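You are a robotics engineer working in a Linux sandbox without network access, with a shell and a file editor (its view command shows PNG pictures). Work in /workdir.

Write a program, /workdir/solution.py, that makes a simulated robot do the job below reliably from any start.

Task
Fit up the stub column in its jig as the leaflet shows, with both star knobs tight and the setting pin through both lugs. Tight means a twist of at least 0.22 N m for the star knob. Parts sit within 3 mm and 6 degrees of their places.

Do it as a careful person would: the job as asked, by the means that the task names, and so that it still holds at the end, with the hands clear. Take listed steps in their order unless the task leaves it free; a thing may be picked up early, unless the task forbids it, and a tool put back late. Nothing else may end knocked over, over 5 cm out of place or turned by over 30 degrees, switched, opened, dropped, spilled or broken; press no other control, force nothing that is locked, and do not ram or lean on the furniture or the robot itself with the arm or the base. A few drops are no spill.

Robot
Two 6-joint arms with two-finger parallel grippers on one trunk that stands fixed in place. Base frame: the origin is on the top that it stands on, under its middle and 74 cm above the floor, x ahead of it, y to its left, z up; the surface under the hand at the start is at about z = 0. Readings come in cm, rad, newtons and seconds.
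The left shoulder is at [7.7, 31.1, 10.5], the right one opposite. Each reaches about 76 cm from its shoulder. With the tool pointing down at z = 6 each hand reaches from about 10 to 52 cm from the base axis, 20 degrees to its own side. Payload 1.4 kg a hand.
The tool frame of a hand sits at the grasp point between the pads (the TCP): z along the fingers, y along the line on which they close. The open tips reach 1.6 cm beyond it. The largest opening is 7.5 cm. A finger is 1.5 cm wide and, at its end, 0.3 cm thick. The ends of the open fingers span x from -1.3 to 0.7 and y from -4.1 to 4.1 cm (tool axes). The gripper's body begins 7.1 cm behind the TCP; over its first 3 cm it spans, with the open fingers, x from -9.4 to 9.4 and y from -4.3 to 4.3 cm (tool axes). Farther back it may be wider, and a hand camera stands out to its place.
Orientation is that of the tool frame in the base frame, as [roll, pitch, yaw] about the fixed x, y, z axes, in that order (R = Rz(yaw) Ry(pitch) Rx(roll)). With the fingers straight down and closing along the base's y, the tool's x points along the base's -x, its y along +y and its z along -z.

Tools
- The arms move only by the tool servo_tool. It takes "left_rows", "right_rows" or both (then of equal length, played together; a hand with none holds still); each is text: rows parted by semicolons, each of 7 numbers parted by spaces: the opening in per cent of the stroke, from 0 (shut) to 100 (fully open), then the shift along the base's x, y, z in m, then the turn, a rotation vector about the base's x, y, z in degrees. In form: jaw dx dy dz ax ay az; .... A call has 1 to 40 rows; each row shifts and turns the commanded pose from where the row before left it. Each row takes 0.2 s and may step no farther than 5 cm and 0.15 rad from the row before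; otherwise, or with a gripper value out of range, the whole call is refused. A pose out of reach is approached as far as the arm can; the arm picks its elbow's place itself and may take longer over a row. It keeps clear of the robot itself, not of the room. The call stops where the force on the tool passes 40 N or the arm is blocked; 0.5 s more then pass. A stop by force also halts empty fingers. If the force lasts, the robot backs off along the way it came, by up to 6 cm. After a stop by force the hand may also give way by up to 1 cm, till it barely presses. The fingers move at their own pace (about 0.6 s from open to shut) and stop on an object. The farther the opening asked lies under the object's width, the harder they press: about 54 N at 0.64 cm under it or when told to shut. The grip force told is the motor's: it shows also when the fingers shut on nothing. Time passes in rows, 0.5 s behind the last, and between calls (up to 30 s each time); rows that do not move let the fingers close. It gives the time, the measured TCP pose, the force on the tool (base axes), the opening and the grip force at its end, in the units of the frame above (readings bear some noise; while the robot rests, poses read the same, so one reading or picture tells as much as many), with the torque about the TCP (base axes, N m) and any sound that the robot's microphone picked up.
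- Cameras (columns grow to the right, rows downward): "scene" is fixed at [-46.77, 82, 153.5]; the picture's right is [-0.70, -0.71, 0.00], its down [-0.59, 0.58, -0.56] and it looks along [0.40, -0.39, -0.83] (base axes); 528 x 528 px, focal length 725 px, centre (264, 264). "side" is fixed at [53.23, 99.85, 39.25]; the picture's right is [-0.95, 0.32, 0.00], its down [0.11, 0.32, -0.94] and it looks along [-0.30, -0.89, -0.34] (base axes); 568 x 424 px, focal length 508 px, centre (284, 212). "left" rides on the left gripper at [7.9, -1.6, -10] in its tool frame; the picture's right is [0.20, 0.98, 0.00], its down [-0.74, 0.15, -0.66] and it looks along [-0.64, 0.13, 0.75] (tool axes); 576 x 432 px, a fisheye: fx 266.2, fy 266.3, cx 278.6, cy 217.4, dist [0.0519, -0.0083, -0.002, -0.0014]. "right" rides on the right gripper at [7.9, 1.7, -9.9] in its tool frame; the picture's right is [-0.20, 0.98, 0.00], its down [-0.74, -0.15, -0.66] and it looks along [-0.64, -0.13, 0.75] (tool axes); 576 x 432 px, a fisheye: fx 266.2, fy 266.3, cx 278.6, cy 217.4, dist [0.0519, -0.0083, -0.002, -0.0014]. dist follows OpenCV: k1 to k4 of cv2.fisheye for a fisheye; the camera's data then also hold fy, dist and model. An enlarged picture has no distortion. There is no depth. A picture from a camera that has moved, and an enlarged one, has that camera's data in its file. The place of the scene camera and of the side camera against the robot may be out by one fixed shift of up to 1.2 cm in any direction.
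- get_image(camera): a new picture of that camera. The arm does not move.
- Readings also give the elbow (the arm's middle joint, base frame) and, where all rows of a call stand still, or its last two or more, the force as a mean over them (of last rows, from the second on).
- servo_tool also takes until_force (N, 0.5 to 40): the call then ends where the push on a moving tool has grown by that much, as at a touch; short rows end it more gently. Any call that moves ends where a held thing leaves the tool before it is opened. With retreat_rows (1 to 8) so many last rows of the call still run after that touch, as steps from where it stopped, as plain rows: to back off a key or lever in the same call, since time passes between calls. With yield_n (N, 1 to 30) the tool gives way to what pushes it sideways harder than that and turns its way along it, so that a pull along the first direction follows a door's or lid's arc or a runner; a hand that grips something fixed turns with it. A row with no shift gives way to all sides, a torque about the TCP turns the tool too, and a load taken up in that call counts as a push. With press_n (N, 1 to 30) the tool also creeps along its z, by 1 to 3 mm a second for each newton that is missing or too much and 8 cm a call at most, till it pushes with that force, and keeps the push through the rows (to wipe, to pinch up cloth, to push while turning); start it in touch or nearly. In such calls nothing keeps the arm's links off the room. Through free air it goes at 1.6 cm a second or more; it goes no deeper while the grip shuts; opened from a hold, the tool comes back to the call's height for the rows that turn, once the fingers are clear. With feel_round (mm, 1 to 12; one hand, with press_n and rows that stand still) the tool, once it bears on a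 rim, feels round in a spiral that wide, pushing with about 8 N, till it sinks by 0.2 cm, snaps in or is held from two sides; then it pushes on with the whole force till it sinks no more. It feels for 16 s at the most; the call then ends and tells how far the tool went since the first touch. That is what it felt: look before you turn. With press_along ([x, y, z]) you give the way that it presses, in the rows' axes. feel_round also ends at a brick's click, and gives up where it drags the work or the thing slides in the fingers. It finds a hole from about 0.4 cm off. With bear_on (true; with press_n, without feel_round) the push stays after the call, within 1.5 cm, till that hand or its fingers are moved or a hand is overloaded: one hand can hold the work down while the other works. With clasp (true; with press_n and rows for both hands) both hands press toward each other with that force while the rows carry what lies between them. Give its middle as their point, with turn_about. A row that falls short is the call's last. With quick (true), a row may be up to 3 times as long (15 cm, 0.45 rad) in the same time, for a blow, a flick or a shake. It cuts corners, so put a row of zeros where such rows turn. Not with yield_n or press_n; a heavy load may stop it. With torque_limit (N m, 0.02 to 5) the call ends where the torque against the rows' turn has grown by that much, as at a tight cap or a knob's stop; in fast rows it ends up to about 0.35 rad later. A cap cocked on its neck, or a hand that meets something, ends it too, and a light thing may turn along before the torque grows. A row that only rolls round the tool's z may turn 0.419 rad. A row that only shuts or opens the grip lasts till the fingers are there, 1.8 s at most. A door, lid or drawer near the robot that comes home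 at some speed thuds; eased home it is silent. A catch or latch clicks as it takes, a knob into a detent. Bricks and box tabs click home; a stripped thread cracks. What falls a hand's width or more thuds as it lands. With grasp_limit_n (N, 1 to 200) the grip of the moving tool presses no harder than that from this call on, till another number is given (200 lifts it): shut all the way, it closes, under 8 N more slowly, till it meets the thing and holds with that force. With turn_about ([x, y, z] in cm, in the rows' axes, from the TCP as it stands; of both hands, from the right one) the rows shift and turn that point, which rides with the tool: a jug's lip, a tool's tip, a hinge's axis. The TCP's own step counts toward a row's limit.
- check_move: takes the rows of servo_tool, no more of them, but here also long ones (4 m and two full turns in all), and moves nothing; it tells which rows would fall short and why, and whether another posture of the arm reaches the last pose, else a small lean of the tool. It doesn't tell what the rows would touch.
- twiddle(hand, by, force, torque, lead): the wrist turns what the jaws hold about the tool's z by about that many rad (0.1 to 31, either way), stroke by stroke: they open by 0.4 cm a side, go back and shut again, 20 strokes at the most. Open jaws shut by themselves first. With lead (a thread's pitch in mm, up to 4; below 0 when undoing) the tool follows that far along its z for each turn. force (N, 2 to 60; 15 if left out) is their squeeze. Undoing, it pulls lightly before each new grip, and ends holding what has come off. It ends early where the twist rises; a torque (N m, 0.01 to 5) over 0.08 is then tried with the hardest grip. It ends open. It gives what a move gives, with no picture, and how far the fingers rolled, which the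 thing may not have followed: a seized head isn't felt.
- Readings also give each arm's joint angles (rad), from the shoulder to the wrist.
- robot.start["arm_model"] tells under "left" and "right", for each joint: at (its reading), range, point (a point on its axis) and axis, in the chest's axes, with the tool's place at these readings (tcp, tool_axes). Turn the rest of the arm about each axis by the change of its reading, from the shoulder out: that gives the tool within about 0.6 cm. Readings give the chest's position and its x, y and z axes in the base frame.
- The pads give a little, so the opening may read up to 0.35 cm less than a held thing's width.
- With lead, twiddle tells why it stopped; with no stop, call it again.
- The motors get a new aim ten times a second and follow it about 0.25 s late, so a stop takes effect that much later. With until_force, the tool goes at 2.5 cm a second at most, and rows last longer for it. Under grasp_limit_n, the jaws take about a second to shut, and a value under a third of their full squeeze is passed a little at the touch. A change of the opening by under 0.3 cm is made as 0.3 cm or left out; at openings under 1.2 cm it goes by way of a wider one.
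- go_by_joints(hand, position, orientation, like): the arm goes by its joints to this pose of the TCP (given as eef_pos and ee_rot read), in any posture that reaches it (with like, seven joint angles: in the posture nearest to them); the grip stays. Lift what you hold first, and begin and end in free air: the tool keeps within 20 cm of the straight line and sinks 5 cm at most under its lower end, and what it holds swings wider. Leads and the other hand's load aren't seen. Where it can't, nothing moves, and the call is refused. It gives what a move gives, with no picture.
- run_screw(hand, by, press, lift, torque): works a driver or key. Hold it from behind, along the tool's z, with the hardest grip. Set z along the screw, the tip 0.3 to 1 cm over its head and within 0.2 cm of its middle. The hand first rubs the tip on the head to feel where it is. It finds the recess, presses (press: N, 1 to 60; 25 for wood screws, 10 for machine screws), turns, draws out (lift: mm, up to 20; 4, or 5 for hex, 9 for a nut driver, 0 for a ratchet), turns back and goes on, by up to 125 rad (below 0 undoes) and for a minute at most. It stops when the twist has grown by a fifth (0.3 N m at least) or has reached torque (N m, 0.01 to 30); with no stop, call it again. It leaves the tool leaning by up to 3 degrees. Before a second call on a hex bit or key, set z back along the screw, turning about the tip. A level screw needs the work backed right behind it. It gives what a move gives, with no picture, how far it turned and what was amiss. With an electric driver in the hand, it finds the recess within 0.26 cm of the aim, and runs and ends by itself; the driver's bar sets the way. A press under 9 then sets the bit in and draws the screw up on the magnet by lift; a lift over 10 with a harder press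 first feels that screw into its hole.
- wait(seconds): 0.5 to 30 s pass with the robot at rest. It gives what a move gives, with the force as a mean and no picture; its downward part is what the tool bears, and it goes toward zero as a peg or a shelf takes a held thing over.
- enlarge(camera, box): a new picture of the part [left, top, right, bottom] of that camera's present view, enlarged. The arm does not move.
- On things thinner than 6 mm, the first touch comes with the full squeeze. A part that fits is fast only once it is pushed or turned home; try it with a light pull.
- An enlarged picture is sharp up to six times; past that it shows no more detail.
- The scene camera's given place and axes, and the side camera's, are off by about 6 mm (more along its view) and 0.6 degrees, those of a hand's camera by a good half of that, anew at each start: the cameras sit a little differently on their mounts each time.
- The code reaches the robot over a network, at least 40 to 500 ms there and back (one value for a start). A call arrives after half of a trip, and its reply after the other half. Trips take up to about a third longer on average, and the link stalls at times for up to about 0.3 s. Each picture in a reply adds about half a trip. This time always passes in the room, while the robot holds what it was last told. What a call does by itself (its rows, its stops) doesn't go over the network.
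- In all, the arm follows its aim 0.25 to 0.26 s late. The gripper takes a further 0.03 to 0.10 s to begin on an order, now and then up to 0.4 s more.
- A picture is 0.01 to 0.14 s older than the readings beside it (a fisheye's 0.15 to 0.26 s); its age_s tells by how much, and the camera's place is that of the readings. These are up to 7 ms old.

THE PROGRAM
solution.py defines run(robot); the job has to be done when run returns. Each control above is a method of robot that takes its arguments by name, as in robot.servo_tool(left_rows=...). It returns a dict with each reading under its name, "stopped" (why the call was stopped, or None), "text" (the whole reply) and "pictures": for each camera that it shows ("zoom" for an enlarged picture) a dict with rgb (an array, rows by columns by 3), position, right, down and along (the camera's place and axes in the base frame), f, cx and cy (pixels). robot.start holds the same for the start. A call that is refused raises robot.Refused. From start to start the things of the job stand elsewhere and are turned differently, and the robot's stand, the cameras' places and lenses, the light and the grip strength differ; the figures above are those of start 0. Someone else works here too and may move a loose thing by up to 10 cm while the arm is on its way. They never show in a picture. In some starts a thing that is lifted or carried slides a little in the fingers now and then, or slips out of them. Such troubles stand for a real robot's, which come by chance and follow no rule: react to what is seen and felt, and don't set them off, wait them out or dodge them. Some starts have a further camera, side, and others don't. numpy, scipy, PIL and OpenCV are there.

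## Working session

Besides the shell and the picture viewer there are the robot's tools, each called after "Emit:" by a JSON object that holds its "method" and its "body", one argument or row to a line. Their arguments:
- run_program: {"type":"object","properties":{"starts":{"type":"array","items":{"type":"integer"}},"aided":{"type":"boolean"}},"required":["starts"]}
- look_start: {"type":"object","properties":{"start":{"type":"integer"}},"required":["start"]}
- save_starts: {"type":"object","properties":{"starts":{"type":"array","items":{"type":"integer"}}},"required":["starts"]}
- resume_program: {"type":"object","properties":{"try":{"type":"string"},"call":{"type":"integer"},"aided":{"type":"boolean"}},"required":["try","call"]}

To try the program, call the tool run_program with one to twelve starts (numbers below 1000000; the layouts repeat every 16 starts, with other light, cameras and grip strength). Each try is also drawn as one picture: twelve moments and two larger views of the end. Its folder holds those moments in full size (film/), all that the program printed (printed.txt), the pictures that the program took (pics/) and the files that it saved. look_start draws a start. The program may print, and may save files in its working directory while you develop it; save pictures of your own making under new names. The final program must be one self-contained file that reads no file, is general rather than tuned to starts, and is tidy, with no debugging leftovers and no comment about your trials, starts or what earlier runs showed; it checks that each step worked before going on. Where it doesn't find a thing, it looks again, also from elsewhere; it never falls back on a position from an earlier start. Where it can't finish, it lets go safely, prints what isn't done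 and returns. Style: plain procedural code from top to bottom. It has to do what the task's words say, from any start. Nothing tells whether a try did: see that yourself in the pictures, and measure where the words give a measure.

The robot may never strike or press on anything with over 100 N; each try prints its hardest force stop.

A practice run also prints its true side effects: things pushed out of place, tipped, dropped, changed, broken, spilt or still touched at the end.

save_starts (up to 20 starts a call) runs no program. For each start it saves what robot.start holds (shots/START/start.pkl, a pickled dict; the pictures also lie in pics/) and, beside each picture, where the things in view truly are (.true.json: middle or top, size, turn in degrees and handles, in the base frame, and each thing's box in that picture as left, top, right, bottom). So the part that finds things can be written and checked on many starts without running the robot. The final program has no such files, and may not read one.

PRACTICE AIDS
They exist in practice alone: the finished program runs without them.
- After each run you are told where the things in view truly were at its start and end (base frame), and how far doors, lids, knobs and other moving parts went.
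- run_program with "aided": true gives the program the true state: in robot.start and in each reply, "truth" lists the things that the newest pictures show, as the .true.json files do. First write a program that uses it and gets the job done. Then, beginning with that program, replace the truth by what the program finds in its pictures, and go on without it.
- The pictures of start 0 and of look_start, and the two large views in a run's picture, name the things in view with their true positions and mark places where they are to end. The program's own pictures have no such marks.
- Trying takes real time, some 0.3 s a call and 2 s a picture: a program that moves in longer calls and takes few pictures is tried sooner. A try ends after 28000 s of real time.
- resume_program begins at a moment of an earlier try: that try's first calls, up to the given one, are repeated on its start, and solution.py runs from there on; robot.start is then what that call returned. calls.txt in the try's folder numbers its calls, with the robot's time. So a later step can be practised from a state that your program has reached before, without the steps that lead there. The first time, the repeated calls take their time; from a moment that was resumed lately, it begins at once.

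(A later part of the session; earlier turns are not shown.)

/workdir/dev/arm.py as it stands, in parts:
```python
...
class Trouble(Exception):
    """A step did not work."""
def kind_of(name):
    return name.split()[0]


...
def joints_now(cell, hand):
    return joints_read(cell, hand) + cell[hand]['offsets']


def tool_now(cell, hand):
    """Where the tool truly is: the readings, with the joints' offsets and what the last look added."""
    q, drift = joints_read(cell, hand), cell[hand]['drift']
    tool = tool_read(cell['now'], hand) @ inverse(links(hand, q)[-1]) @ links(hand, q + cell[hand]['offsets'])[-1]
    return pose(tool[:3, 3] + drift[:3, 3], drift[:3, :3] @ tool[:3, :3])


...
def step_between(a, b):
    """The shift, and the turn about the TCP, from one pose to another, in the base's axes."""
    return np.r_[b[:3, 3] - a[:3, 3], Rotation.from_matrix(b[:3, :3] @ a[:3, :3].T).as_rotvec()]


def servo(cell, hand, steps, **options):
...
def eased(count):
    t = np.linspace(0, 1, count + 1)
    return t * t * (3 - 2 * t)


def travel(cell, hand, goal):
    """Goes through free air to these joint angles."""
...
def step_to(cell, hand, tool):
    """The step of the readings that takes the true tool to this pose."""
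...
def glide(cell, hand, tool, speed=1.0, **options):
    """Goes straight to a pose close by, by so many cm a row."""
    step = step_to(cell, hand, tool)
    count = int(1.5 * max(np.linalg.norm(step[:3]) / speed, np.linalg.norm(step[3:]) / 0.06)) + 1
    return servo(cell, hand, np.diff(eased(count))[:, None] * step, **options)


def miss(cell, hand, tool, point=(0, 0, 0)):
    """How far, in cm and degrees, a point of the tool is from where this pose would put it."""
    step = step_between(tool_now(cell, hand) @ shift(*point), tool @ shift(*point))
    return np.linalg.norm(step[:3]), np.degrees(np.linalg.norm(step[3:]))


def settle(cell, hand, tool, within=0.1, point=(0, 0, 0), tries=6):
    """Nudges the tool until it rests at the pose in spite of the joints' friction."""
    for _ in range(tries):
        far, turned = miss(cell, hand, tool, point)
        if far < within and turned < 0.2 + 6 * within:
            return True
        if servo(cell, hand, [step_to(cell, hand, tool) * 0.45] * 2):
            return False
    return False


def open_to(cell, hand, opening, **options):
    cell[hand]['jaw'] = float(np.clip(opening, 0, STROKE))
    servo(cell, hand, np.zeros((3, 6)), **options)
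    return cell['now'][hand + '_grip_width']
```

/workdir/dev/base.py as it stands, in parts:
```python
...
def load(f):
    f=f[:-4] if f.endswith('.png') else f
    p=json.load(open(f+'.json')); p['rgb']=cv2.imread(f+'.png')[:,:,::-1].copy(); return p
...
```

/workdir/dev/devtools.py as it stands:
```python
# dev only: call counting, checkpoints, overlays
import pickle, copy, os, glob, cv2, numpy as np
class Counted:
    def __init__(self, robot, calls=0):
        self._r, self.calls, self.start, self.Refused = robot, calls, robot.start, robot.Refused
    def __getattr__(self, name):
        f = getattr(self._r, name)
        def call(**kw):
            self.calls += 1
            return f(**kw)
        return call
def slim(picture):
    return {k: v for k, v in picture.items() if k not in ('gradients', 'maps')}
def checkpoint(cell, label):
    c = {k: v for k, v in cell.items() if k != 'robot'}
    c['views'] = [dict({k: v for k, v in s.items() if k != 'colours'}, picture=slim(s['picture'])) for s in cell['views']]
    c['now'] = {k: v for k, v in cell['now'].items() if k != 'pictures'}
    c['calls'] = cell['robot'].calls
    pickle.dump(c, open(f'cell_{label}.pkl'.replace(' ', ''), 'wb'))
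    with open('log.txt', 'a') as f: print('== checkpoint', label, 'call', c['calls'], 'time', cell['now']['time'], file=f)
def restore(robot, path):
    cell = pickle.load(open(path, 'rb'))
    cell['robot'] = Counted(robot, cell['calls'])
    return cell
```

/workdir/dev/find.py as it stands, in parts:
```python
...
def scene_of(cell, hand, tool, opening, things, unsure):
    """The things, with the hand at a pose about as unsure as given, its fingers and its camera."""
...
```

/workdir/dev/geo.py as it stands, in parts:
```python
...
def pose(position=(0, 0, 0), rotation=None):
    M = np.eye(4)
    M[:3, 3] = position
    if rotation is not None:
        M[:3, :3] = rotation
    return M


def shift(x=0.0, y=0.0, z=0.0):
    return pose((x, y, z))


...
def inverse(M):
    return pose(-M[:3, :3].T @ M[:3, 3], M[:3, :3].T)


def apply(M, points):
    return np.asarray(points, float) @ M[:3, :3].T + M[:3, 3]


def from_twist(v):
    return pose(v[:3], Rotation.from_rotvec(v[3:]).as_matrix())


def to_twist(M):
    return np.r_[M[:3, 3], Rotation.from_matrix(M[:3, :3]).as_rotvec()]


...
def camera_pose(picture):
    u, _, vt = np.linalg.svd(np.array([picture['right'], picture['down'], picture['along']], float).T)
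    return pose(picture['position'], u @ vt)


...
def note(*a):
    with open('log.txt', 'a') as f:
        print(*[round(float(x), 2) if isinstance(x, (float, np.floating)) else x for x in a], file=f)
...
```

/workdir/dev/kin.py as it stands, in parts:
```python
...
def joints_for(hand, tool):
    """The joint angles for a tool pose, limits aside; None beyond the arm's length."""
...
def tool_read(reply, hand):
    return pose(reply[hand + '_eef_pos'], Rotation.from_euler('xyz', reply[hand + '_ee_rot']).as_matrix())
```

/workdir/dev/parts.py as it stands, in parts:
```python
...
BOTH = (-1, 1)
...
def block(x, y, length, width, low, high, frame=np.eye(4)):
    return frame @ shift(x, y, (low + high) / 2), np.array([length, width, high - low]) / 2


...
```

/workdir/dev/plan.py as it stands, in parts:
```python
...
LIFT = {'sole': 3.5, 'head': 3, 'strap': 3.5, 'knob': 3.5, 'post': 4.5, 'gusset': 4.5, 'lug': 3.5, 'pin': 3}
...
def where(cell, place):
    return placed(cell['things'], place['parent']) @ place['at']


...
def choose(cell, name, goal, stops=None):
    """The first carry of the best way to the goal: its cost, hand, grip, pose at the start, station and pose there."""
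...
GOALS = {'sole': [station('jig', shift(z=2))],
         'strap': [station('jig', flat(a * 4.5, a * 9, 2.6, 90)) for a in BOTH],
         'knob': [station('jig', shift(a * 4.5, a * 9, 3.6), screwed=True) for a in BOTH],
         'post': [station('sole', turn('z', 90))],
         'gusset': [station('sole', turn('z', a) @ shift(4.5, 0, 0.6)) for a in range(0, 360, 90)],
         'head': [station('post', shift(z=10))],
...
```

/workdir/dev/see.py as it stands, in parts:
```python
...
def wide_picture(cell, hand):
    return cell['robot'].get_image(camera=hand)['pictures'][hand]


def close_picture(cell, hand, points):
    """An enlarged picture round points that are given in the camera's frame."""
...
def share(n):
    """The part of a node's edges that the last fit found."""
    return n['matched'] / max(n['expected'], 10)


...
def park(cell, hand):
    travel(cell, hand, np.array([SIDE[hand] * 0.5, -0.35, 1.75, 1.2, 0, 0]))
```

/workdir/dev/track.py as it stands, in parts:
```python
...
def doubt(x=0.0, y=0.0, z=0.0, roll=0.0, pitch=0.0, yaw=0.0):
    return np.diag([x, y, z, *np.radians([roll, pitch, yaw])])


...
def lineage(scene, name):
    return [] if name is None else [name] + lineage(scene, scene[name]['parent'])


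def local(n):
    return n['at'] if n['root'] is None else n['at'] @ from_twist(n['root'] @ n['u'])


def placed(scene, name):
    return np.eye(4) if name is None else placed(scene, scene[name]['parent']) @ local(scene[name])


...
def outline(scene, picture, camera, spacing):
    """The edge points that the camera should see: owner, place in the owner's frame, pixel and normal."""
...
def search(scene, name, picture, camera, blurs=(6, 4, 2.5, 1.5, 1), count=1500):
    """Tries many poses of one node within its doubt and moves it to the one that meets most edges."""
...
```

```bash
cd /workdir
python - <<'EOF'
import re
s=open('/workdir/dev/geo.py').read()
s=s.replace("#DEV}","""SNAPS=[0]
def snap(scene, views, label):
    from track import outline
    ims=[]
    for pic,cam in views:
        im=pic['rgb'][:,:,::-1].copy(); s=outline(scene,pic,cam,4)
        cols=[(0,255,0),(0,255,255),(255,0,255),(255,255,0),(0,128,255)]; names=list(scene)
        for o,(u,v) in zip(s['owner'],s['pixels']): im[int(v),int(u)]=cols[names.index(o)%5]
        ims.append(np.pad(im,((0,576-im.shape[0]),(0,0),(0,0))))
    SNAPS[0]+=1; os.makedirs('snaps',exist_ok=True)
    cv2.imwrite(f'snaps/{SNAPS[0]:03d}.jpg',np.hstack(ims),[1,92]); return SNAPS[0]
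#DEV}""")
open('/workdir/dev/geo.py','w').write(s)
EOF
cat > dev/handle.py <<'EOF'
from plan import *

# ---------------------------------------------------------------- close looks

LOOSE = doubt(0.6, 0.6, yaw=3)
SEATED = doubt(0.04, 0.04, 0.01, 0.3, 0.3, 0.6)
UNSEATED = doubt(0.25, 0.25, 0.3, 3, 3, 3)


def in_own_frame(at, root):
    """A doubt about the parent's origin and axes, as it is in the frame of a child at that pose."""
    back = at[:3, :3].T
    return np.block([[back, back @ np.cross(at[:3, 3], np.eye(3))], [np.zeros((3, 3)), back]]) @ root


def corners_of(things, name):
    return apply(placed(things, name), things[name]['mesh']['edges'][:, 0])


def look(cell, hand, focus, points=None, unsure=None, rough=False):
    """Fits the things near a hand, and the hand itself, to new pictures; gives the share of the focus's edges found.
    An enlarged picture is added round the points, if there are any."""
    things, arm, tool = cell['things'], cell[hand], tool_now(cell, hand)
    anchor = lineage(things, focus)[-1]
    tops = {name: lineage(things, name)[-1] for name in things}
    near = {name: dict(things[name], root=LOOSE if top == name else things[name].get('play', SEATED)) for name, top in tops.items()
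            if name not in SIDE and name != 'leaflet' and (top == hand or top == anchor or (
                top not in SIDE and np.linalg.norm(things[top]['at'][:2, 3] - tool[:2, 3]) < 22))}
    for name, root in {'jig': None, **(unsure or {})}.items():
        if name in near:
            near[name]['root'] = root
    scene = scene_of(cell, hand, tool, cell['now'][hand + '_grip_width'], near, doubt(0.3, 0.3, 0.3, 0.7, 0.7, 0.7))
    views = [(wide_picture(cell, hand), 'camera')]
    note('creep', step_between(tool_read(cell['now'], hand), camera_pose(views[0][0]) @ inverse(inverse(tool_read(cell['robot'].start, hand)) @ camera_pose(cell['robot'].start['pictures'][hand])))[:3])
    if rough:
        lost = hand if anchor == 'jig' else anchor
        scene[lost]['root'] = doubt(0.8, 0.8, 0.4, 1, 1, 1.5) if lost == hand else doubt(1.2, 1.2, yaw=12 if kind_of(lost) == 'knob' else 4)
        search(scene, lost, *views[0], count=800)
    fit(scene, views, (8, 5, 3) if points is not None else (8, 5, 3, 2))
    if points is not None:
        views.append((close_picture(cell, hand, apply(inverse(placed(scene, 'camera')), points)), 'camera'))
        fit(scene, views, (6, 4, 3, 2), 6)
    note('look', snap(scene, views, focus), focus, {n: (round(float(share(scene[n])), 2), int(scene[n]['expected'])) for n in near if scene[n]['expected']},
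         'hand', np.array(step_between(tool, placed(scene, hand))) * (1, 1, 1, 57.3, 57.3, 57.3))
    if share(scene[anchor if anchor != hand else focus]) > 0.3:
        arm['drift'] = np.eye(4)
        arm['drift'] = from_twist(step_between(tool_now(cell, hand), placed(scene, hand)))
        things[hand]['at'] = placed(scene, hand)
        for name in near:
            if scene[name]['root'] is not None and share(scene[name]) > 0.3:
                if name == focus or things[name]['parent'] == hand:
                    note('   moved', name, to_twist(inverse(things[name]['at']) @ local(scene[name])) * (1, 1, 1, 57.3, 57.3, 57.3),
                         'sd', np.sqrt(np.diag(scene[name]['covariance'])) * (1, 1, 1, 57.3, 57.3, 57.3))
                things[name]['at'] = local(scene[name])
    return share(scene[focus])


def attach(things, name, parent):
    things[name]['at'] = inverse(placed(things, parent)) @ placed(things, name)
    things[name]['parent'] = parent


def state(cell, hand, label):
    n = cell['now']
    note('  ', label, 't', n['time'], 'F', np.array(n[hand + '_wrist_force']), 'M', np.array(n[hand + '_moment']), 'w', n[hand + '_grip_width'], n[hand + '_gripper_force'], 'stop', n['stopped'])


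def pick(cell, name, plan):
    things, hand, g, kind = cell['things'], plan['hand'], plan['grip'], kind_of(name)

    def tool(height):
        return shift(z=height) @ placed(things, name) @ plan['from'] @ g['tool']

    note('PICK', name, hand, 'lean', g['lean'], 'cost', plan['cost'])
    cell[hand]['jaw'] = g['opening']
    travel(cell, hand, joints_for(hand, tool(LIFT[kind] + 1.5)))
    if look(cell, hand, name, rough=True) < 0.35:
        raise Trouble(f'the {name} is not where it was')
    for height, within in ((LIFT[kind], 0.15), (0, 0.08)):
        glide(cell, hand, tool(height))
        note('  glide miss', miss(cell, hand, tool(height)))
        calls = cell['robot'].calls
        settle(cell, hand, tool(height), within)
        note('  settle miss', miss(cell, hand, tool(height)), cell['robot'].calls - calls)
        look(cell, hand, name, corners_of(things, name))
        note('  look miss', step_between(tool_now(cell, hand), tool(height)))
    settle(cell, hand, tool(0), 0.08)
    width = open_to(cell, hand, 0)
    state(cell, hand, 'shut')
    look(cell, hand, name, corners_of(things, name))
    attach(things, name, hand)
    things[name]['play'] = in_own_frame(things[name]['at'], doubt(0.08, 0.05, 0.08, 1, 1.5, 0.7))
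    glide(cell, hand, shift(z=LIFT[kind] + 0.7) @ tool_now(cell, hand), 0.6)
    state(cell, hand, 'lifted')
    look(cell, hand, name, corners_of(things, name))
EOF
cat > solution.py <<'EOF'
import sys; sys.path.insert(0,'/workdir/dev')
from handle import *
from devtools import *
def run(robot):
    cell=restore(robot,'/workdir/runs/009_start8/cell_survey.pkl')
    T=cell['things']
    goal=GOALS['sole'][0]
    plan=choose(cell,'sole',goal)
    pick(cell,'sole',plan)
    checkpoint(cell,'picked')
    pickle.dump(plan,open('plan.pkl','wb'))
    print(cell['now']['text'])
EOF
```

```text
(no output)
```

Emit:
{"method": "resume_program", "body": {
  "try": "runs/009_start8",
  "call": 48
}}

```text
start 8: the program crashed; ended at 130 s after 2 calls; force stops 0; side effects: none; picture: runs/010_start8/film.png
truly, at the start (base frame, cm): sole plate middle [33.1, 40.3, 2.3], turned -93.0 degrees; slotted head plate middle [46.1, 39.6, 2.3], turned -93.0 degrees; square post middle [13.9, 47.8, 5.3], turned -38.0 degrees; stiffener gusset middle [25.3, -6.2, 4.7], turned 165.0 degrees; stiffener gusset middle [24.0, -11.0, 4.7], turned 165.0 degrees; stiffener gusset middle [22.7, -15.8, 4.7], turned 165.0 degrees; stiffener gusset middle [21.4, -20.7, 4.7], turned 165.0 degrees; fork lug middle [33.4, -8.3, 3.9], turned 165.0 degrees; fork lug middle [32.1, -13.2, 3.9], turned 165.0 degrees; setting pin middle [30.1, -20.9, 3.4], turned -105.0 degrees; clamp strap middle [22.8, 62.2, 0.5], turned -65.0 degrees; clamp strap middle [44.5, 55.7, 0.5], turned 30.0 degrees; star knob middle [47.3, 5.1, 1.2], turned -92.0 degrees; star knob middle [55.1, -23.4, 1.2], turned -156.0 degrees; plate rest middle [38.4, 40.0, 1.0], turned -93.0 degrees; gusset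 holder middle [27.4, -14.5, 1.6], turned -105.0 degrees
truly, at the end (base frame, cm): sole plate middle [33.1, 40.3, 2.3], turned -93.0 degrees; slotted head plate middle [46.1, 39.6, 2.3], turned -93.0 degrees; square post middle [13.9, 47.8, 5.3], turned -38.0 degrees; stiffener gusset middle [25.3, -6.2, 4.7], turned 165.0 degrees; stiffener gusset middle [24.0, -11.0, 4.7], turned 165.0 degrees; stiffener gusset middle [22.7, -15.8, 4.7], turned 165.0 degrees; stiffener gusset middle [21.4, -20.7, 4.7], turned 165.0 degrees; fork lug middle [33.4, -8.3, 3.9], turned 165.0 degrees; fork lug middle [32.1, -13.2, 3.9], turned 165.0 degrees; setting pin middle [30.1, -20.9, 3.4], turned -105.0 degrees; clamp strap middle [22.8, 62.2, 0.5], turned -65.0 degrees; clamp strap middle [44.5, 55.7, 0.5], turned 30.0 degrees; star knob middle [47.3, 5.1, 1.2], turned -92.0 degrees; star knob middle [55.1, -23.4, 1.2], turned -156.0 degrees; plate rest middle [38.4, 40.0, 1.0], turned -93.0 degrees; gusset holder middle [27.4, -14.5, 1.6], turned -105.0 degrees
Traceback (most recent call last):
  File "solution.py", line 9, in run
    pick(cell,'sole',plan)
    ~~~~^^^^^^^^^^^^^^^^^^
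  File "/workdir/dev/handle.py", line 77, in pick
    if look(cell, hand, name, rough=True) < 0.35:
       ~~~~^^^^^^^^^^^^^^^^^^^^^^^^^^^^^^
  File "/workdir/dev/handle.py", line 34, in look
    note('creep', step_between(tool_read(cell['now'], hand), camera_pose(views[0][0]) @ inverse(inverse(tool_read(cell['robot'].start, hand)) @ camera_pose(cell['robot'].start['pictures'][hand])))[:3])
                                                                                                                                                            ~~~~~~~~~~~~~~~~~~~~~~~~~~~~~~~^^^^^^
KeyError: 'left'
```

```bash
cd /workdir; python - <<'EOF'
s=open('dev/handle.py').read()
a=s.index("    note('creep'"); b=s.index("\n",a)
s=s[:a]+"    note('creep', (inverse(tool_read(cell['now'], hand)) @ camera_pose(views[0][0]))[:3, 3])"+s[b:]
open('dev/handle.py','w').write(s)
EOF
```

```text
(no output)
```

Emit:
{"method": "resume_program", "body": {
  "try": "runs/009_start8",
  "call": 48
}}

```text
start 8: the program ran to its end; ended at 148 s after 21 calls; force stops 0; side effects: col sole is still touched; picture: runs/011_start8/film.png
truly, at the start (base frame, cm): sole plate middle [33.1, 40.3, 2.3], turned -93.0 degrees; slotted head plate middle [46.1, 39.6, 2.3], turned -93.0 degrees; square post middle [13.9, 47.8, 5.3], turned -38.0 degrees; stiffener gusset middle [25.3, -6.2, 4.7], turned 165.0 degrees; stiffener gusset middle [24.0, -11.0, 4.7], turned 165.0 degrees; stiffener gusset middle [22.7, -15.8, 4.7], turned 165.0 degrees; stiffener gusset middle [21.4, -20.7, 4.7], turned 165.0 degrees; fork lug middle [33.4, -8.3, 3.9], turned 165.0 degrees; fork lug middle [32.1, -13.2, 3.9], turned 165.0 degrees; setting pin middle [30.1, -20.9, 3.4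], turned -105.0 degrees; clamp strap middle [22.8, 62.2, 0.5], turned -65.0 degrees; clamp strap middle [44.5, 55.7, 0.5], turned 30.0 degrees; star knob middle [47.3, 5.1, 1.2], turned -92.0 degrees; star knob middle [55.1, -23.4, 1.2], turned -156.0 degrees; plate rest middle [38.4, 40.0, 1.0], turned -93.0 degrees; gusset holder middle [27.4, -14.5, 1.6], turned -105.0 degrees
truly, at the end (base frame, cm): sole plate middle [32.4, 40.2, 5.1], turned -93.0 degrees; slotted head plate middle [46.1, 39.6, 2.3], turned -93.0 degrees; square post middle [13.9, 47.8, 5.3], turned -38.0 degrees; stiffener gusset middle [25.3, -6.2, 4.7], turned 165.0 degrees; stiffener gusset middle [24.0, -11.0, 4.7], turned 165.0 degrees; stiffener gusset middle [22.7, -15.8, 4.7], turned 165.0 degrees; stiffener gusset middle [21.4, -20.7, 4.7], turned 165.0 degrees; fork lug middle [33.4, -8.3, 3.9], turned 165.0 degrees; fork lug middle [32.1, -13.2, 3.9], turned 165.0 degrees; setting pin middle [30.1, -20.9, 3.4], turned -105.0 degrees; clamp strap middle [22.8, 62.2, 0.5], turned -65.0 degrees; clamp strap middle [44.5, 55.7, 0.5], turned 30.0 degrees; star knob middle [47.3, 5.1, 1.2], turned -92.0 degrees; star knob middle [55.1, -23.4, 1.2], turned -156.0 degrees; plate rest middle [38.4, 40.0, 1.0], turned -93.0 degrees; gusset holder middle [27.4, -14.5, 1.6], turned -105.0 degrees
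time: 147.2
left_eef_pos: [27.99, 40.92, 6.8]
left_ee_rot: [3.102, 0.009, -1.599]
left_wrist_force: [-2.5, -1.1, -9.2]
left_moment: [0.02, 0.22, 0.03]
left_grip_width: 3.92
left_gripper_force: 51.1
left_joint angles: [-0.588, 0.042, 0.0, 2.011, 1.117, 1.6, 0.956]
left_elbow: [8.6, 31.7, 36.91]
right_eef_pos: [27.57, -41.89, 22.44]
right_ee_rot: [3.128, 0.541, 2.635]
right_wrist_force: [-0.2, 0.0, 0.4]
right_moment: [0.01, 0.01, -0.04]
right_grip_width: 7.49
right_gripper_force: 0.1
right_joint angles: [-0.515, -0.353, 0.0, 1.754, 1.199, 1.553, -0.007]
right_elbow: [-0.21, -26.51, 35.31]
left joints allow a turn about the tool's z of: [3.316, -1.047]
chest position: [-0.01, -0.01, 10.51]
chest axes: [[1.0, 0.0, -0.0001], [0.0, 1.0, -0.0001], [0.0001, 0.0001, 1.0]]
```

```bash
cd /workdir; d=$(ls -d runs/* | tail -1); echo $d; cat $d/log.txt; ls $d/snaps
```

```text
runs/011_start8
PICK sole left lean 0 cost 1.93
creep [ 7.83 -1.65 -9.92]
look 1 sole {'rest': (0.56, 167), 'sole': (0.79, 372), 'head': (0.79, 139), 'post': (0.65, 137)} hand [ 0.   -0.03 -0.05 -0.16 -0.23 -0.02]
   moved sole [ 0.04 -0.01  0.01  0.08  0.13  0.05] sd [0.01 0.03 0.01 0.18 0.19 0.12]
  glide miss (np.float64(0.06651071409324427), np.float64(0.1644249020484972))
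  settle miss (np.float64(0.06651071409324427), np.float64(0.1644249020484972)) 0
creep [ 7.87 -1.64 -9.96]
look 2 sole {'rest': (0.5, 329), 'sole': (0.86, 940), 'head': (0.8, 130), 'post': (0.59, 120)} hand [-0.02 -0.   -0.03 -0.16 -0.25 -0.01]
   moved sole [-0.   -0.01  0.01  0.02 -0.1   0.01] sd [0.   0.02 0.01 0.1  0.12 0.05]
  look miss [-0.07  0.06  0.07  0.    0.    0.  ]
  glide miss (np.float64(0.08963622893442552), np.float64(0.2775485877763771))
  settle miss (np.float64(0.05503098386394906), np.float64(0.057867772580920115)) 6
creep [ 7.88 -1.65 -9.93]
look 3 sole {'rest': (0.52, 309), 'sole': (0.85, 917), 'head': (0.82, 109), 'post': (0.61, 105)} hand [-0.    0.   -0.01 -0.07  0.09  0.06]
   moved sole [-0.   -0.01  0.01 -0.02 -0.13  0.09] sd [0.   0.02 0.01 0.08 0.11 0.05]
  look miss [ 0.07 -0.01  0.04 -0.   -0.   -0.  ]
   shut t 143.6 F [-1.8 -1.1 -0.3] M [ 0.05 -0.13  0.03] w 3.92 51.3 stop None
creep [ 7.9  -1.65 -9.94]
look 4 sole {'rest': (0.54, 315), 'sole': (0.85, 875), 'head': (0.81, 110), 'post': (0.65, 122), 'strap 2': (0.8, 89)} hand [-0.01 -0.03  0.01  0.07 -0.02 -0.03]
   moved sole [ 0.    0.01  0.01  0.01 -0.03 -0.  ] sd [0.   0.02 0.01 0.07 0.1  0.05]
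   lifted t 147.2 F [-2.5 -1.1 -9.2] M [0.02 0.22 0.03] w 3.92 51.1 stop None
creep [ 7.91 -1.64 -9.93]
look 5 sole {'rest': (0.48, 355), 'sole': (0.83, 870), 'head': (0.84, 149), 'post': (0.64, 136)} hand [ 0.04  0.01 -0.01 -0.24  0.14 -0.03]
   moved sole [-0.   -0.    0.   -0.   -0.02 -0.01] sd [0.   0.   0.   0.06 0.05 0.03]
== checkpoint picked call 69 time 147.2
001.jpg
002.jpg
003.jpg
004.jpg
005.jpg
```

View /workdir/runs/011_start8/snaps/005.jpg

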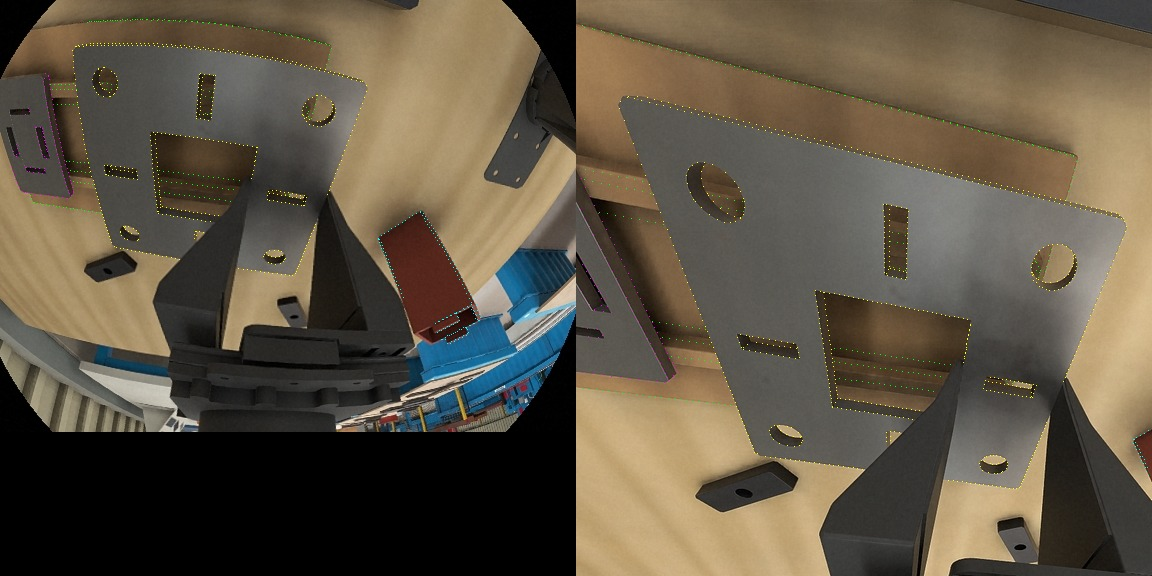

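```bash
cd /workdir; python - <<'EOF'
s=open('dev/handle.py').read()
a=s.index("    note('creep'"); b=s.index("\n",a)
s=s[:a]+s[b+1:]
s+='''

GATE = {'sole': 2.0, 'strap': 2.3, 'knob': 1.3, 'post': 0.85, 'gusset': 0.85, 'head': 0.85, 'lug': 0.85}
MATE = {'sole': [(a * 5.5, b * 5.5, z) for a in BOTH for b in BOTH for z in (0, -2)],
        'strap': [(a * 3.5, b * 1.5, z) for a in BOTH for b in BOTH for z in (1, -2.5)],
        'knob': [(a * 2, b * 2, z) for a in BOTH for b in BOTH for z in (2.4, -2)],
        'post': [(a * 5, b * 5, z) for a in BOTH for b in BOTH for z in (2, -1)],
        'gusset': [(a * 3, b * 2.5, z) for a in BOTH for b in BOTH for z in (3, -1)],
        'head': [(a * 4.7, b * 2.8, z) for a in BOTH for b in BOTH for z in (0.6, -1)],
        'lug': [(a * 3, b * 2.5, z) for a in BOTH for b in BOTH for z in (3, -1)]}


def error(cell, name, hand, goal):
    return to_twist(inverse(goal) @ tool_now(cell, hand) @ cell['things'][name]['at']) * (1, 1, 1, 57.3, 57.3, 57.3)


def line_up(cell, name, plan):
    things, hand, kind = cell['things'], plan['hand'], kind_of(name)

    def goal(height):
        return shift(z=height) @ where(cell, plan['place']) @ plan['to']

    def tool(height):
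        return goal(height) @ inverse(things[name]['at'])

    travel(cell, hand, joints_for(hand, tool(LIFT[kind] + 1.5)))
    look(cell, hand, plan['place']['parent'], rough=True)
    note('  hover error', error(cell, name, hand, goal(LIFT[kind] + 1.5)))
    glide(cell, hand, tool(GATE[kind] + 0.3))
    for _ in range(4):
        calls = cell['robot'].calls
        settle(cell, hand, tool(GATE[kind]), 0.05, things[name]['at'][:3, 3])
        note('  settled', error(cell, name, hand, goal(GATE[kind])), cell['robot'].calls - calls)
        look(cell, hand, plan['place']['parent'], apply(goal(GATE[kind]), MATE[kind]))
        note('  gate error', error(cell, name, hand, goal(GATE[kind])))
        far, turned = miss(cell, hand, tool(GATE[kind]), things[name]['at'][:3, 3])
        if far < 0.1 and turned < 0.7:
            break
    return goal(0)
'''
open('dev/handle.py','w').write(s)
s=open('dev/arm.py').read()
s=s.replace("[step_to(cell, hand, tool) * 0.45] * 2)","np.outer([0.5, 0.4, 0, 0], step_to(cell, hand, tool)))")
open('dev/arm.py','w').write(s)
EOF
cat > solution.py <<'EOF'
import sys; sys.path.insert(0,'/workdir/dev')
from handle import *
from devtools import *
def run(robot):
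    cell=restore(robot,'/workdir/runs/011_start8/cell_picked.pkl')
    plan=pickle.load(open('/workdir/runs/011_start8/plan.pkl','rb'))
    T=cell['things']; hand=plan['hand']
    G=line_up(cell,'sole',plan)
    checkpoint(cell,'gate')
    for k in range(14):
        e=error(cell,'sole',hand,G)
        servo(cell,hand,[[0,0,-0.3,0,0,0],[0]*6,[0]*6])
        note(k,error(cell,'sole',hand,G),cell['now'][hand+'_mean force'],cell['now'][hand+'_moment'])
    look(cell,hand,'jig',apply(G,MATE['sole'])); note(error(cell,'sole',hand,G))
    open_to(cell,hand,plan['grip']['opening']); note(error(cell,'sole',hand,G))
    checkpoint(cell,'down')
EOF
```

```text
(no output)
```

Emit:
{"method": "resume_program", "body": {
  "try": "runs/011_start8",
  "call": 69
}}

```text
start 8: the program crashed; ended at 163 s after 6 calls; force stops 0; side effects: col sole is still touched; picture: runs/012_start8/film.png
truly, at the start (base frame, cm): sole plate middle [33.1, 40.3, 2.3], turned -93.0 degrees; slotted head plate middle [46.1, 39.6, 2.3], turned -93.0 degrees; square post middle [13.9, 47.8, 5.3], turned -38.0 degrees; stiffener gusset middle [25.3, -6.2, 4.7], turned 165.0 degrees; stiffener gusset middle [24.0, -11.0, 4.7], turned 165.0 degrees; stiffener gusset middle [22.7, -15.8, 4.7], turned 165.0 degrees; stiffener gusset middle [21.4, -20.7, 4.7], turned 165.0 degrees; fork lug middle [33.4, -8.3, 3.9], turned 165.0 degrees; fork lug middle [32.1, -13.2, 3.9], turned 165.0 degrees; setting pin middle [30.1, -20.9, 3.4], turned -105.0 degrees; clamp strap middle [22.8, 62.2, 0.5], turned -65.0 degrees; clamp strap middle [44.5, 55.7, 0.5], turned 30.0 degrees; star knob middle [47.3, 5.1, 1.2], turned -92.0 degrees; star knob middle [55.1, -23.4, 1.2],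 turned -156.0 degrees; plate rest middle [38.4, 40.0, 1.0], turned -93.0 degrees; gusset holder middle [27.4, -14.5, 1.6], turned -105.0 degrees
truly, at the end (base frame, cm): sole plate middle [32.8, 17.1, 8.1], turned 23.0 degrees; slotted head plate middle [46.1, 39.6, 2.3], turned -93.0 degrees; square post middle [13.9, 47.8, 5.3], turned -38.0 degrees; stiffener gusset middle [25.3, -6.2, 4.7], turned 165.0 degrees; stiffener gusset middle [24.0, -11.0, 4.7], turned 165.0 degrees; stiffener gusset middle [22.7, -15.8, 4.7], turned 165.0 degrees; stiffener gusset middle [21.4, -20.7, 4.7], turned 165.0 degrees; fork lug middle [33.4, -8.3, 3.9], turned 165.0 degrees; fork lug middle [32.1, -13.2, 3.9], turned 165.0 degrees; setting pin middle [30.1, -20.9, 3.4], turned -105.0 degrees; clamp strap middle [22.8, 62.2, 0.5], turned -65.0 degrees; clamp strap middle [44.5, 55.7, 0.5], turned 30.0 degrees; star knob middle [47.3, 5.1, 1.2], turned -92.0 degrees; star knob middle [55.1, -23.4, 1.2], turned -156.0 degrees; stub column leaflet middle [62.6, 6.3, 13.3], turned -86.0 degrees; plate rest middle [38.4, 40.0, 1.0], turned -93.0 degrees
Traceback (most recent call last):
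  File "solution.py", line 8, in run
    G=line_up(cell,'sole',plan)
  File "/workdir/dev/handle.py", line 126, in line_up
    settle(cell, hand, tool(GATE[kind]), 0.05, things[name]['at'][:3, 3])
    ~~~~~~^^^^^^^^^^^^^^^^^^^^^^^^^^^^^^^^^^^^^^^^^^^^^^^^^^^^^^^^^^^^^^^
  File "/workdir/dev/arm.py", line 215, in settle
    if servo(cell, hand, np.outer([0.5, 0.4, 0, 0], step_to(cell, hand, tool))):
       ~~~~~^^^^^^^^^^^^^^^^^^^^^^^^^^^^^^^^^^^^^^^^^^^^^^^^^^^^^^^^^^^^^^^^^^^
  File "/workdir/dev/arm.py", line 161, in servo
    cell['now'] = cell['robot'].servo_tool(**{hand + '_rows': ';'.join(rows[first:first + 40])}, **options)
                  ~~~~~~~~~~~~~~~~~~~~~~~~^^^^^^^^^^^^^^^^^^^^^^^^^^^^^^^^^^^^^^^^^^^^^^^^^^^^^^^^^^^^^^^^^
  File "/workdir/dev/devtools.py", line 10, in call
    return f(**kw)
Refused: row 1 steps farther than a row can; nothing moved
```

```bash
cd /workdir; d=$(ls -d runs/* | tail -1); echo $d; cat $d/log.txt; tail -2 runs/011_start8/calls.txt
```

```text
runs/012_start8
look 1 jig {'jig': (0.76, 306), 'sole': (0.77, 458), 'knob 1': (0.8, 58)} hand [ 0.37 -0.11 -0.17  0.33 -0.65 -0.01]
   moved sole [-0.01  0.01 -0.02 -0.09  0.04  0.01] sd [0.01 0.01 0.01 0.11 0.1  0.06]
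  hover error [ 1.18  2.52  1.38  3.16  3.05 24.7 ]
68 147.4 s get_image
69 147.7 s enlarge
```

```bash
cd /workdir; cat runs/012_start8/calls.txt | tail -8; cd dev; cat > t5.py <<'EOF'
from handle import *
cell=pickle.load(open('/workdir/runs/011_start8/cell_picked.pkl','rb'))
plan=pickle.load(open('/workdir/runs/011_start8/plan.pkl','rb'))
T=cell['things']; hand='left'
tool=shift(z=5)@where(cell,plan['place'])@plan['to']@inverse(T['sole']['at'])
print(plan['from'],plan['to'],T['sole']['at'],inverse(plan['from']@plan['grip']['tool']))
print(joints_now(cell,hand),joints_for(hand,tool))
EOF
python t5.py
```

```text
67 147.2 s servo_tool
68 147.4 s get_image
69 147.7 s enlarge
70 150.3 s servo_tool
71 159.1 s servo_tool
72 160.6 s servo_tool
73 160.8 s get_image
74 162.7 s servo_tool
[[-1. -0.  0.  0.]
 [ 0. -1.  0.  0.]
 [ 0.  0.  1.  0.]
 [ 0.  0.  0.  1.]] [[1. 0. 0. 0.]
 [0. 1. 0. 0.]
 [0. 0. 1. 0.]
 [0. 0. 0. 1.]] [[ 1.    0.   -0.   -0.21]
 [ 0.   -1.   -0.   -4.52]
 [-0.    0.   -1.    1.7 ]
 [ 0.    0.    0.    1.  ]] [[ 1.   -0.    0.   -0.3 ]
 [-0.   -1.    0.   -4.53]
 [ 0.    0.   -1.    1.65]
 [ 0.    0.    0.    1.  ]]
[0.56 0.03 2.02 1.14 0.03 0.94] [-0.77  0.08  1.9   1.17 -0.   -2.39]
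```

```bash
cd /workdir; python - <<'EOF'
s=open('dev/handle.py').read()
s=s.replace("placed(things, name) @ plan['from'] @ g['tool']","placed(things, name) @ g['tool']")
s=s.replace("    cell[hand]['jaw'] = g['opening']\n","    things[name]['at'] = things[name]['at'] @ plan['from']\n    cell[hand]['jaw'] = g['opening']\n")
open('dev/handle.py','w').write(s)
s=open('solution.py').read()
s=s.replace("    G=line_up","    T['sole']['at']=T['sole']['at']@plan['from']; T['sole']['play']=in_own_frame(T['sole']['at'], doubt(0.08, 0.05, 0.08, 1, 1.5, 0.7))\n    G=line_up")
open('solution.py','w').write(s)
EOF
cat > dev/L <<'EOF'
#!/bin/bash
d=$(ls -d /workdir/runs/* | tail -1); echo $d; cut -c1-${1:-230} $d/log.txt
EOF
chmod +x dev/L
```

```text
(no output)
```

Emit:
{"method": "resume_program", "body": {
  "try": "runs/011_start8",
  "call": 69
}}

```text
start 8: the program ran to its end; ended at 181 s after 25 calls; force stops 0; side effects: none; picture: runs/013_start8/film.png
truly, at the start (base frame, cm): sole plate middle [33.1, 40.3, 2.3], turned -93.0 degrees; slotted head plate middle [46.1, 39.6, 2.3], turned -93.0 degrees; square post middle [13.9, 47.8, 5.3], turned -38.0 degrees; stiffener gusset middle [25.3, -6.2, 4.7], turned 165.0 degrees; stiffener gusset middle [24.0, -11.0, 4.7], turned 165.0 degrees; stiffener gusset middle [22.7, -15.8, 4.7], turned 165.0 degrees; stiffener gusset middle [21.4, -20.7, 4.7], turned 165.0 degrees; fork lug middle [33.4, -8.3, 3.9], turned 165.0 degrees; fork lug middle [32.1, -13.2, 3.9], turned 165.0 degrees; setting pin middle [30.1, -20.9, 3.4], turned -105.0 degrees; clamp strap middle [22.8, 62.2, 0.5], turned -65.0 degrees; clamp strap middle [44.5, 55.7, 0.5], turned 30.0 degrees; star knob middle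 [47.3, 5.1, 1.2], turned -92.0 degrees; star knob middle [55.1, -23.4, 1.2], turned -156.0 degrees; plate rest middle [38.4, 40.0, 1.0], turned -93.0 degrees; gusset holder middle [27.4, -14.5, 1.6], turned -105.0 degrees
truly, at the end (base frame, cm): sole plate middle [32.0, 15.0, 2.3], turned -180.0 degrees; slotted head plate middle [46.1, 39.6, 2.3], turned -93.0 degrees; square post middle [13.9, 47.8, 5.3], turned -38.0 degrees; stiffener gusset middle [25.3, -6.2, 4.7], turned 165.0 degrees; stiffener gusset middle [24.0, -11.0, 4.7], turned 165.0 degrees; stiffener gusset middle [22.7, -15.8, 4.7], turned 165.0 degrees; fork lug middle [33.4, -8.3, 3.9], turned 165.0 degrees; fork lug middle [32.1, -13.2, 3.9], turned 165.0 degrees; setting pin middle [30.1, -20.9, 3.4], turned -105.0 degrees; clamp strap middle [22.8, 62.2, 0.5], turned -65.0 degrees; clamp strap middle [44.5, 55.7, 0.5], turned 30.0 degrees; star knob middle [47.3, 5.1, 1.2], turned -92.0 degrees; star knob middle [55.1, -23.4, 1.2], turned -156.0 degrees; plate rest middle [38.4, 40.0, 1.0], turned -93.0 degrees; stub column leaflet middle [62.6, 6.3, 13.3], turned -86.0 degrees; gusset holder middle [27.4, -14.5, 1.6], turned -105.0 degrees
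```

```bash
/workdir/dev/L
```

```text
/workdir/runs/013_start8
look 1 jig {'jig': (0.77, 286), 'rest': (0.41, 282), 'sole': (0.78, 454), 'head': (0.75, 74), 'knob 1': (0.53, 7)} hand [-0.21  0.09 -0.15  0.44 -0.4   0.11]
   moved sole [ 0.   -0.01 -0.01 -0.   -0.03  0.  ] sd [0.01 0.01 0.01 0.11 0.1  0.06]
  hover error [ 1.34  0.47  0.75 -2.45 -1.02  0.37]
  settled [-0.01  0.02 -0.02  0.33 -0.1   0.07] 2
look 2 jig {'jig': (0.74, 368), 'rest': (0.42, 220), 'sole': (0.86, 986), 'head': (0.7, 47), 'knob 1': (0.79, 95)} hand [ 0.03 -0.   -0.03 -0.09 -0.01 -0.16]
   moved sole [-0.    0.01  0.02  0.09 -0.01  0.01] sd [0.   0.   0.   0.04 0.04 0.02]
  gate error [ 0.    0.02 -0.02  0.33 -0.13 -0.07]
== checkpoint gate call 77 time 159.6
0 [-0.04  0.06  1.69  0.33 -0.13 -0.07] [0.38, 0.04, -4.62] [0.24, 0.03, 0.03]
1 [ 0.01  0.    1.35  0.21 -0.19 -0.08] [0.87, 0.07, -4.56] [0.24, 0.06, -0.01]
2 [-0.07  0.05  1.08  0.33 -0.13 -0.07] [-0.48, 0.22, -4.71] [0.29, 0.04, -0.01]
3 [-0.01  0.01  0.76  0.21 -0.13 -0.08] [0.33, 0.08, -4.71] [0.27, 0.03, -0.03]
4 [-0.05  0.02  0.48  0.21 -0.19 -0.08] [0.75, 0.17, -4.72] [0.29, 0.05, 0.03]
5 [-0.04  0.03  0.2   0.33 -0.13 -0.02] [-0.05, 0.03, -5.13] [0.3, 0.0, 0.04]
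6 [-0.    0.    0.04  0.21 -0.19 -0.02] [1.16, 0.26, -2.43] [0.11, 0.03, 0.02]
7 [ 0.03 -0.01  0.02  0.11 -0.31 -0.02] [2.46, -0.47, -0.18] [0.25, 0.06, 0.05]
8 [ 0.03 -0.02  0.01 -0.01 -0.42 -0.02] [2.98, -0.12, 1.16] [0.19, 0.12, -0.04]
9 [ 0.05 -0.05 -0.03 -0.06 -0.65 -0.03] [2.67, -0.1, 2.71] [0.18, 0.1, -0.03]
10 [ 0.06 -0.05 -0.05 -0.06 -0.65 -0.03] [2.01, 0.31, 4.73] [0.24, 0.09, -0.01]
11 [ 0.06 -0.06 -0.06 -0.06 -0.65 -0.03] [2.33, 0.16, 7.13] [0.24, 0.15, 0.0]
12 [ 0.06 -0.06 -0.07 -0.17 -0.94 -0.03] [3.58, -0.9, 8.78] [0.55, 0.29, 0.0]
13 [ 0.04 -0.04 -0.1  -0.17 -0.94 -0.03] [3.16, -0.97, 11.87] [0.69, 0.3, -0.04]
look 3 jig {'jig': (0.78, 461), 'rest': (0.4, 206), 'sole': (0.81, 936), 'head': (0.77, 39), 'knob 1': (0.67, 71)} hand [-0.08  0.03  0.16  0.09  0.11 -0.02]
   moved sole [ 0.01 -0.   -0.    0.07  0.39  0.08] sd [0.   0.   0.   0.05 0.05 0.02]
[-0.04 -0.01  0.05 -0.02 -0.44  0.03]
[ 0.03 -0.58  0.29 -1.55 -0.99  0.16]
== checkpoint down call 94 time 180.9
```

```bash
cd /workdir
python - <<'EOF'
s=open('dev/handle.py').read()
s+='''

def rise(cell, hand, height, rows=4):
    return servo(cell, hand, np.outer(np.r_[np.diff(eased(rows)), 0], (0, 0, height, 0, 0, 0)))


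def lower(cell, name, plan, goal):
    things, hand, kind = cell['things'], plan['hand'], kind_of(name)
    height = error(cell, name, hand, goal)[2]
    rise(cell, hand, -height - 0.5, int(4 * height) + 3)
    note('  lowered', error(cell, name, hand, goal), cell['now'][hand + '_wrist_force'])
    return error(cell, name, hand, goal)[2]


def release(cell, name, plan):
    things, hand, kind = cell['things'], plan['hand'], kind_of(name)
    open_to(cell, hand, plan['grip']['opening'])
    things[name].update(plan['place'], at=plan['place']['at'] @ plan['to'], play=SEATED)
    up = shift(z=LIFT[kind] + 1) @ tool_now(cell, hand)
    glide(cell, hand, up, 0.7)
    found = look(cell, hand, name, corners_of(things, name), {name: UNSEATED})
    note('RELEASED', name, found, to_twist(inverse(plan['place']['at'] @ plan['to']) @ things[name]['at']) * (1, 1, 1, 57.3, 57.3, 57.3))


def next_carry(cell, names, goals):
    plans = [min(((choose(cell, name, goal), name) for name in names), key=lambda entry: entry[0]['cost']) for goal in goals]
    k = int(np.argmax([plan['cost'] for plan, _ in plans]))
    return k, *plans[k]
'''
open('dev/handle.py','w').write(s)
EOF
cat > solution.py <<'EOF'
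import sys; sys.path.insert(0,'/workdir/dev')
from handle import *
from devtools import *
def run(robot):
    cell=restore(robot,'/workdir/runs/013_start8/cell_down.pkl')
    plan=pickle.load(open('/workdir/runs/011_start8/plan.pkl','rb'))
    T=cell['things']
    release(cell,'sole',plan)
    goals=list(GOALS['strap']); names=['strap 1','strap 2']
    while goals:
        k,plan,name=next_carry(cell,names,goals); goals.pop(k); names.remove(name)
        hand=plan['hand']
        park(cell,'left' if hand=='right' else 'right')
        pick(cell,name,plan)
        G=line_up(cell,name,plan)
        if plan['place']['parent'] is None: note('via table')
        lower(cell,name,plan,G); rise(cell,hand,0.4)
        release(cell,name,plan)
        checkpoint(cell,name)
EOF
```

```text
(no output)
```

Emit:
{"method": "resume_program", "body": {
  "try": "runs/013_start8",
  "call": 94
}}

```text
start 8: the program ran to its end; ended at 309 s after 86 calls; force stops 0; side effects: none; picture: runs/014_start8/film.png
truly, at the start (base frame, cm): sole plate middle [33.1, 40.3, 2.3], turned -93.0 degrees; slotted head plate middle [46.1, 39.6, 2.3], turned -93.0 degrees; square post middle [13.9, 47.8, 5.3], turned -38.0 degrees; stiffener gusset middle [25.3, -6.2, 4.7], turned 165.0 degrees; stiffener gusset middle [24.0, -11.0, 4.7], turned 165.0 degrees; stiffener gusset middle [22.7, -15.8, 4.7], turned 165.0 degrees; stiffener gusset middle [21.4, -20.7, 4.7], turned 165.0 degrees; fork lug middle [33.4, -8.3, 3.9], turned 165.0 degrees; fork lug middle [32.1, -13.2, 3.9], turned 165.0 degrees; setting pin middle [30.1, -20.9, 3.4], turned -105.0 degrees; clamp strap middle [22.8, 62.2, 0.5], turned -65.0 degrees; clamp strap middle [44.5, 55.7, 0.5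], turned 30.0 degrees; star knob middle [47.3, 5.1, 1.2], turned -92.0 degrees; star knob middle [55.1, -23.4, 1.2], turned -156.0 degrees; plate rest middle [38.4, 40.0, 1.0], turned -93.0 degrees; gusset holder middle [27.4, -14.5, 1.6], turned -105.0 degrees
truly, at the end (base frame, cm): sole plate middle [32.0, 15.0, 2.3], turned -180.0 degrees; slotted head plate middle [46.1, 39.6, 2.3], turned -93.0 degrees; square post middle [13.9, 47.8, 5.3], turned -38.0 degrees; stiffener gusset middle [25.3, -6.2, 4.7], turned 165.0 degrees; stiffener gusset middle [24.0, -11.0, 4.7], turned 165.0 degrees; stiffener gusset middle [22.7, -15.8, 4.7], turned 165.0 degrees; fork lug middle [33.4, -8.3, 3.9], turned 165.0 degrees; fork lug middle [32.1, -13.2, 3.9], turned 165.0 degrees; setting pin middle [30.1, -20.9, 3.4], turned -105.0 degrees; clamp strap middle [36.4, 24.1, 3.1], turned 90.0 degrees; clamp strap middle [27.5, 6.0, 3.1], turned -90.0 degrees; star knob middle [47.3, 5.1, 1.2], turned -92.0 degrees; star knob middle [55.1, -23.4, 1.2], turned -156.0 degrees; gusset holder middle [27.4, -14.5, 1.6], turned -105.0 degrees; stub column leaflet middle [62.6, 6.3, 13.3], turned -86.0 degrees; plate rest middle [38.4, 40.0, 1.0], turned -93.0 degrees
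```

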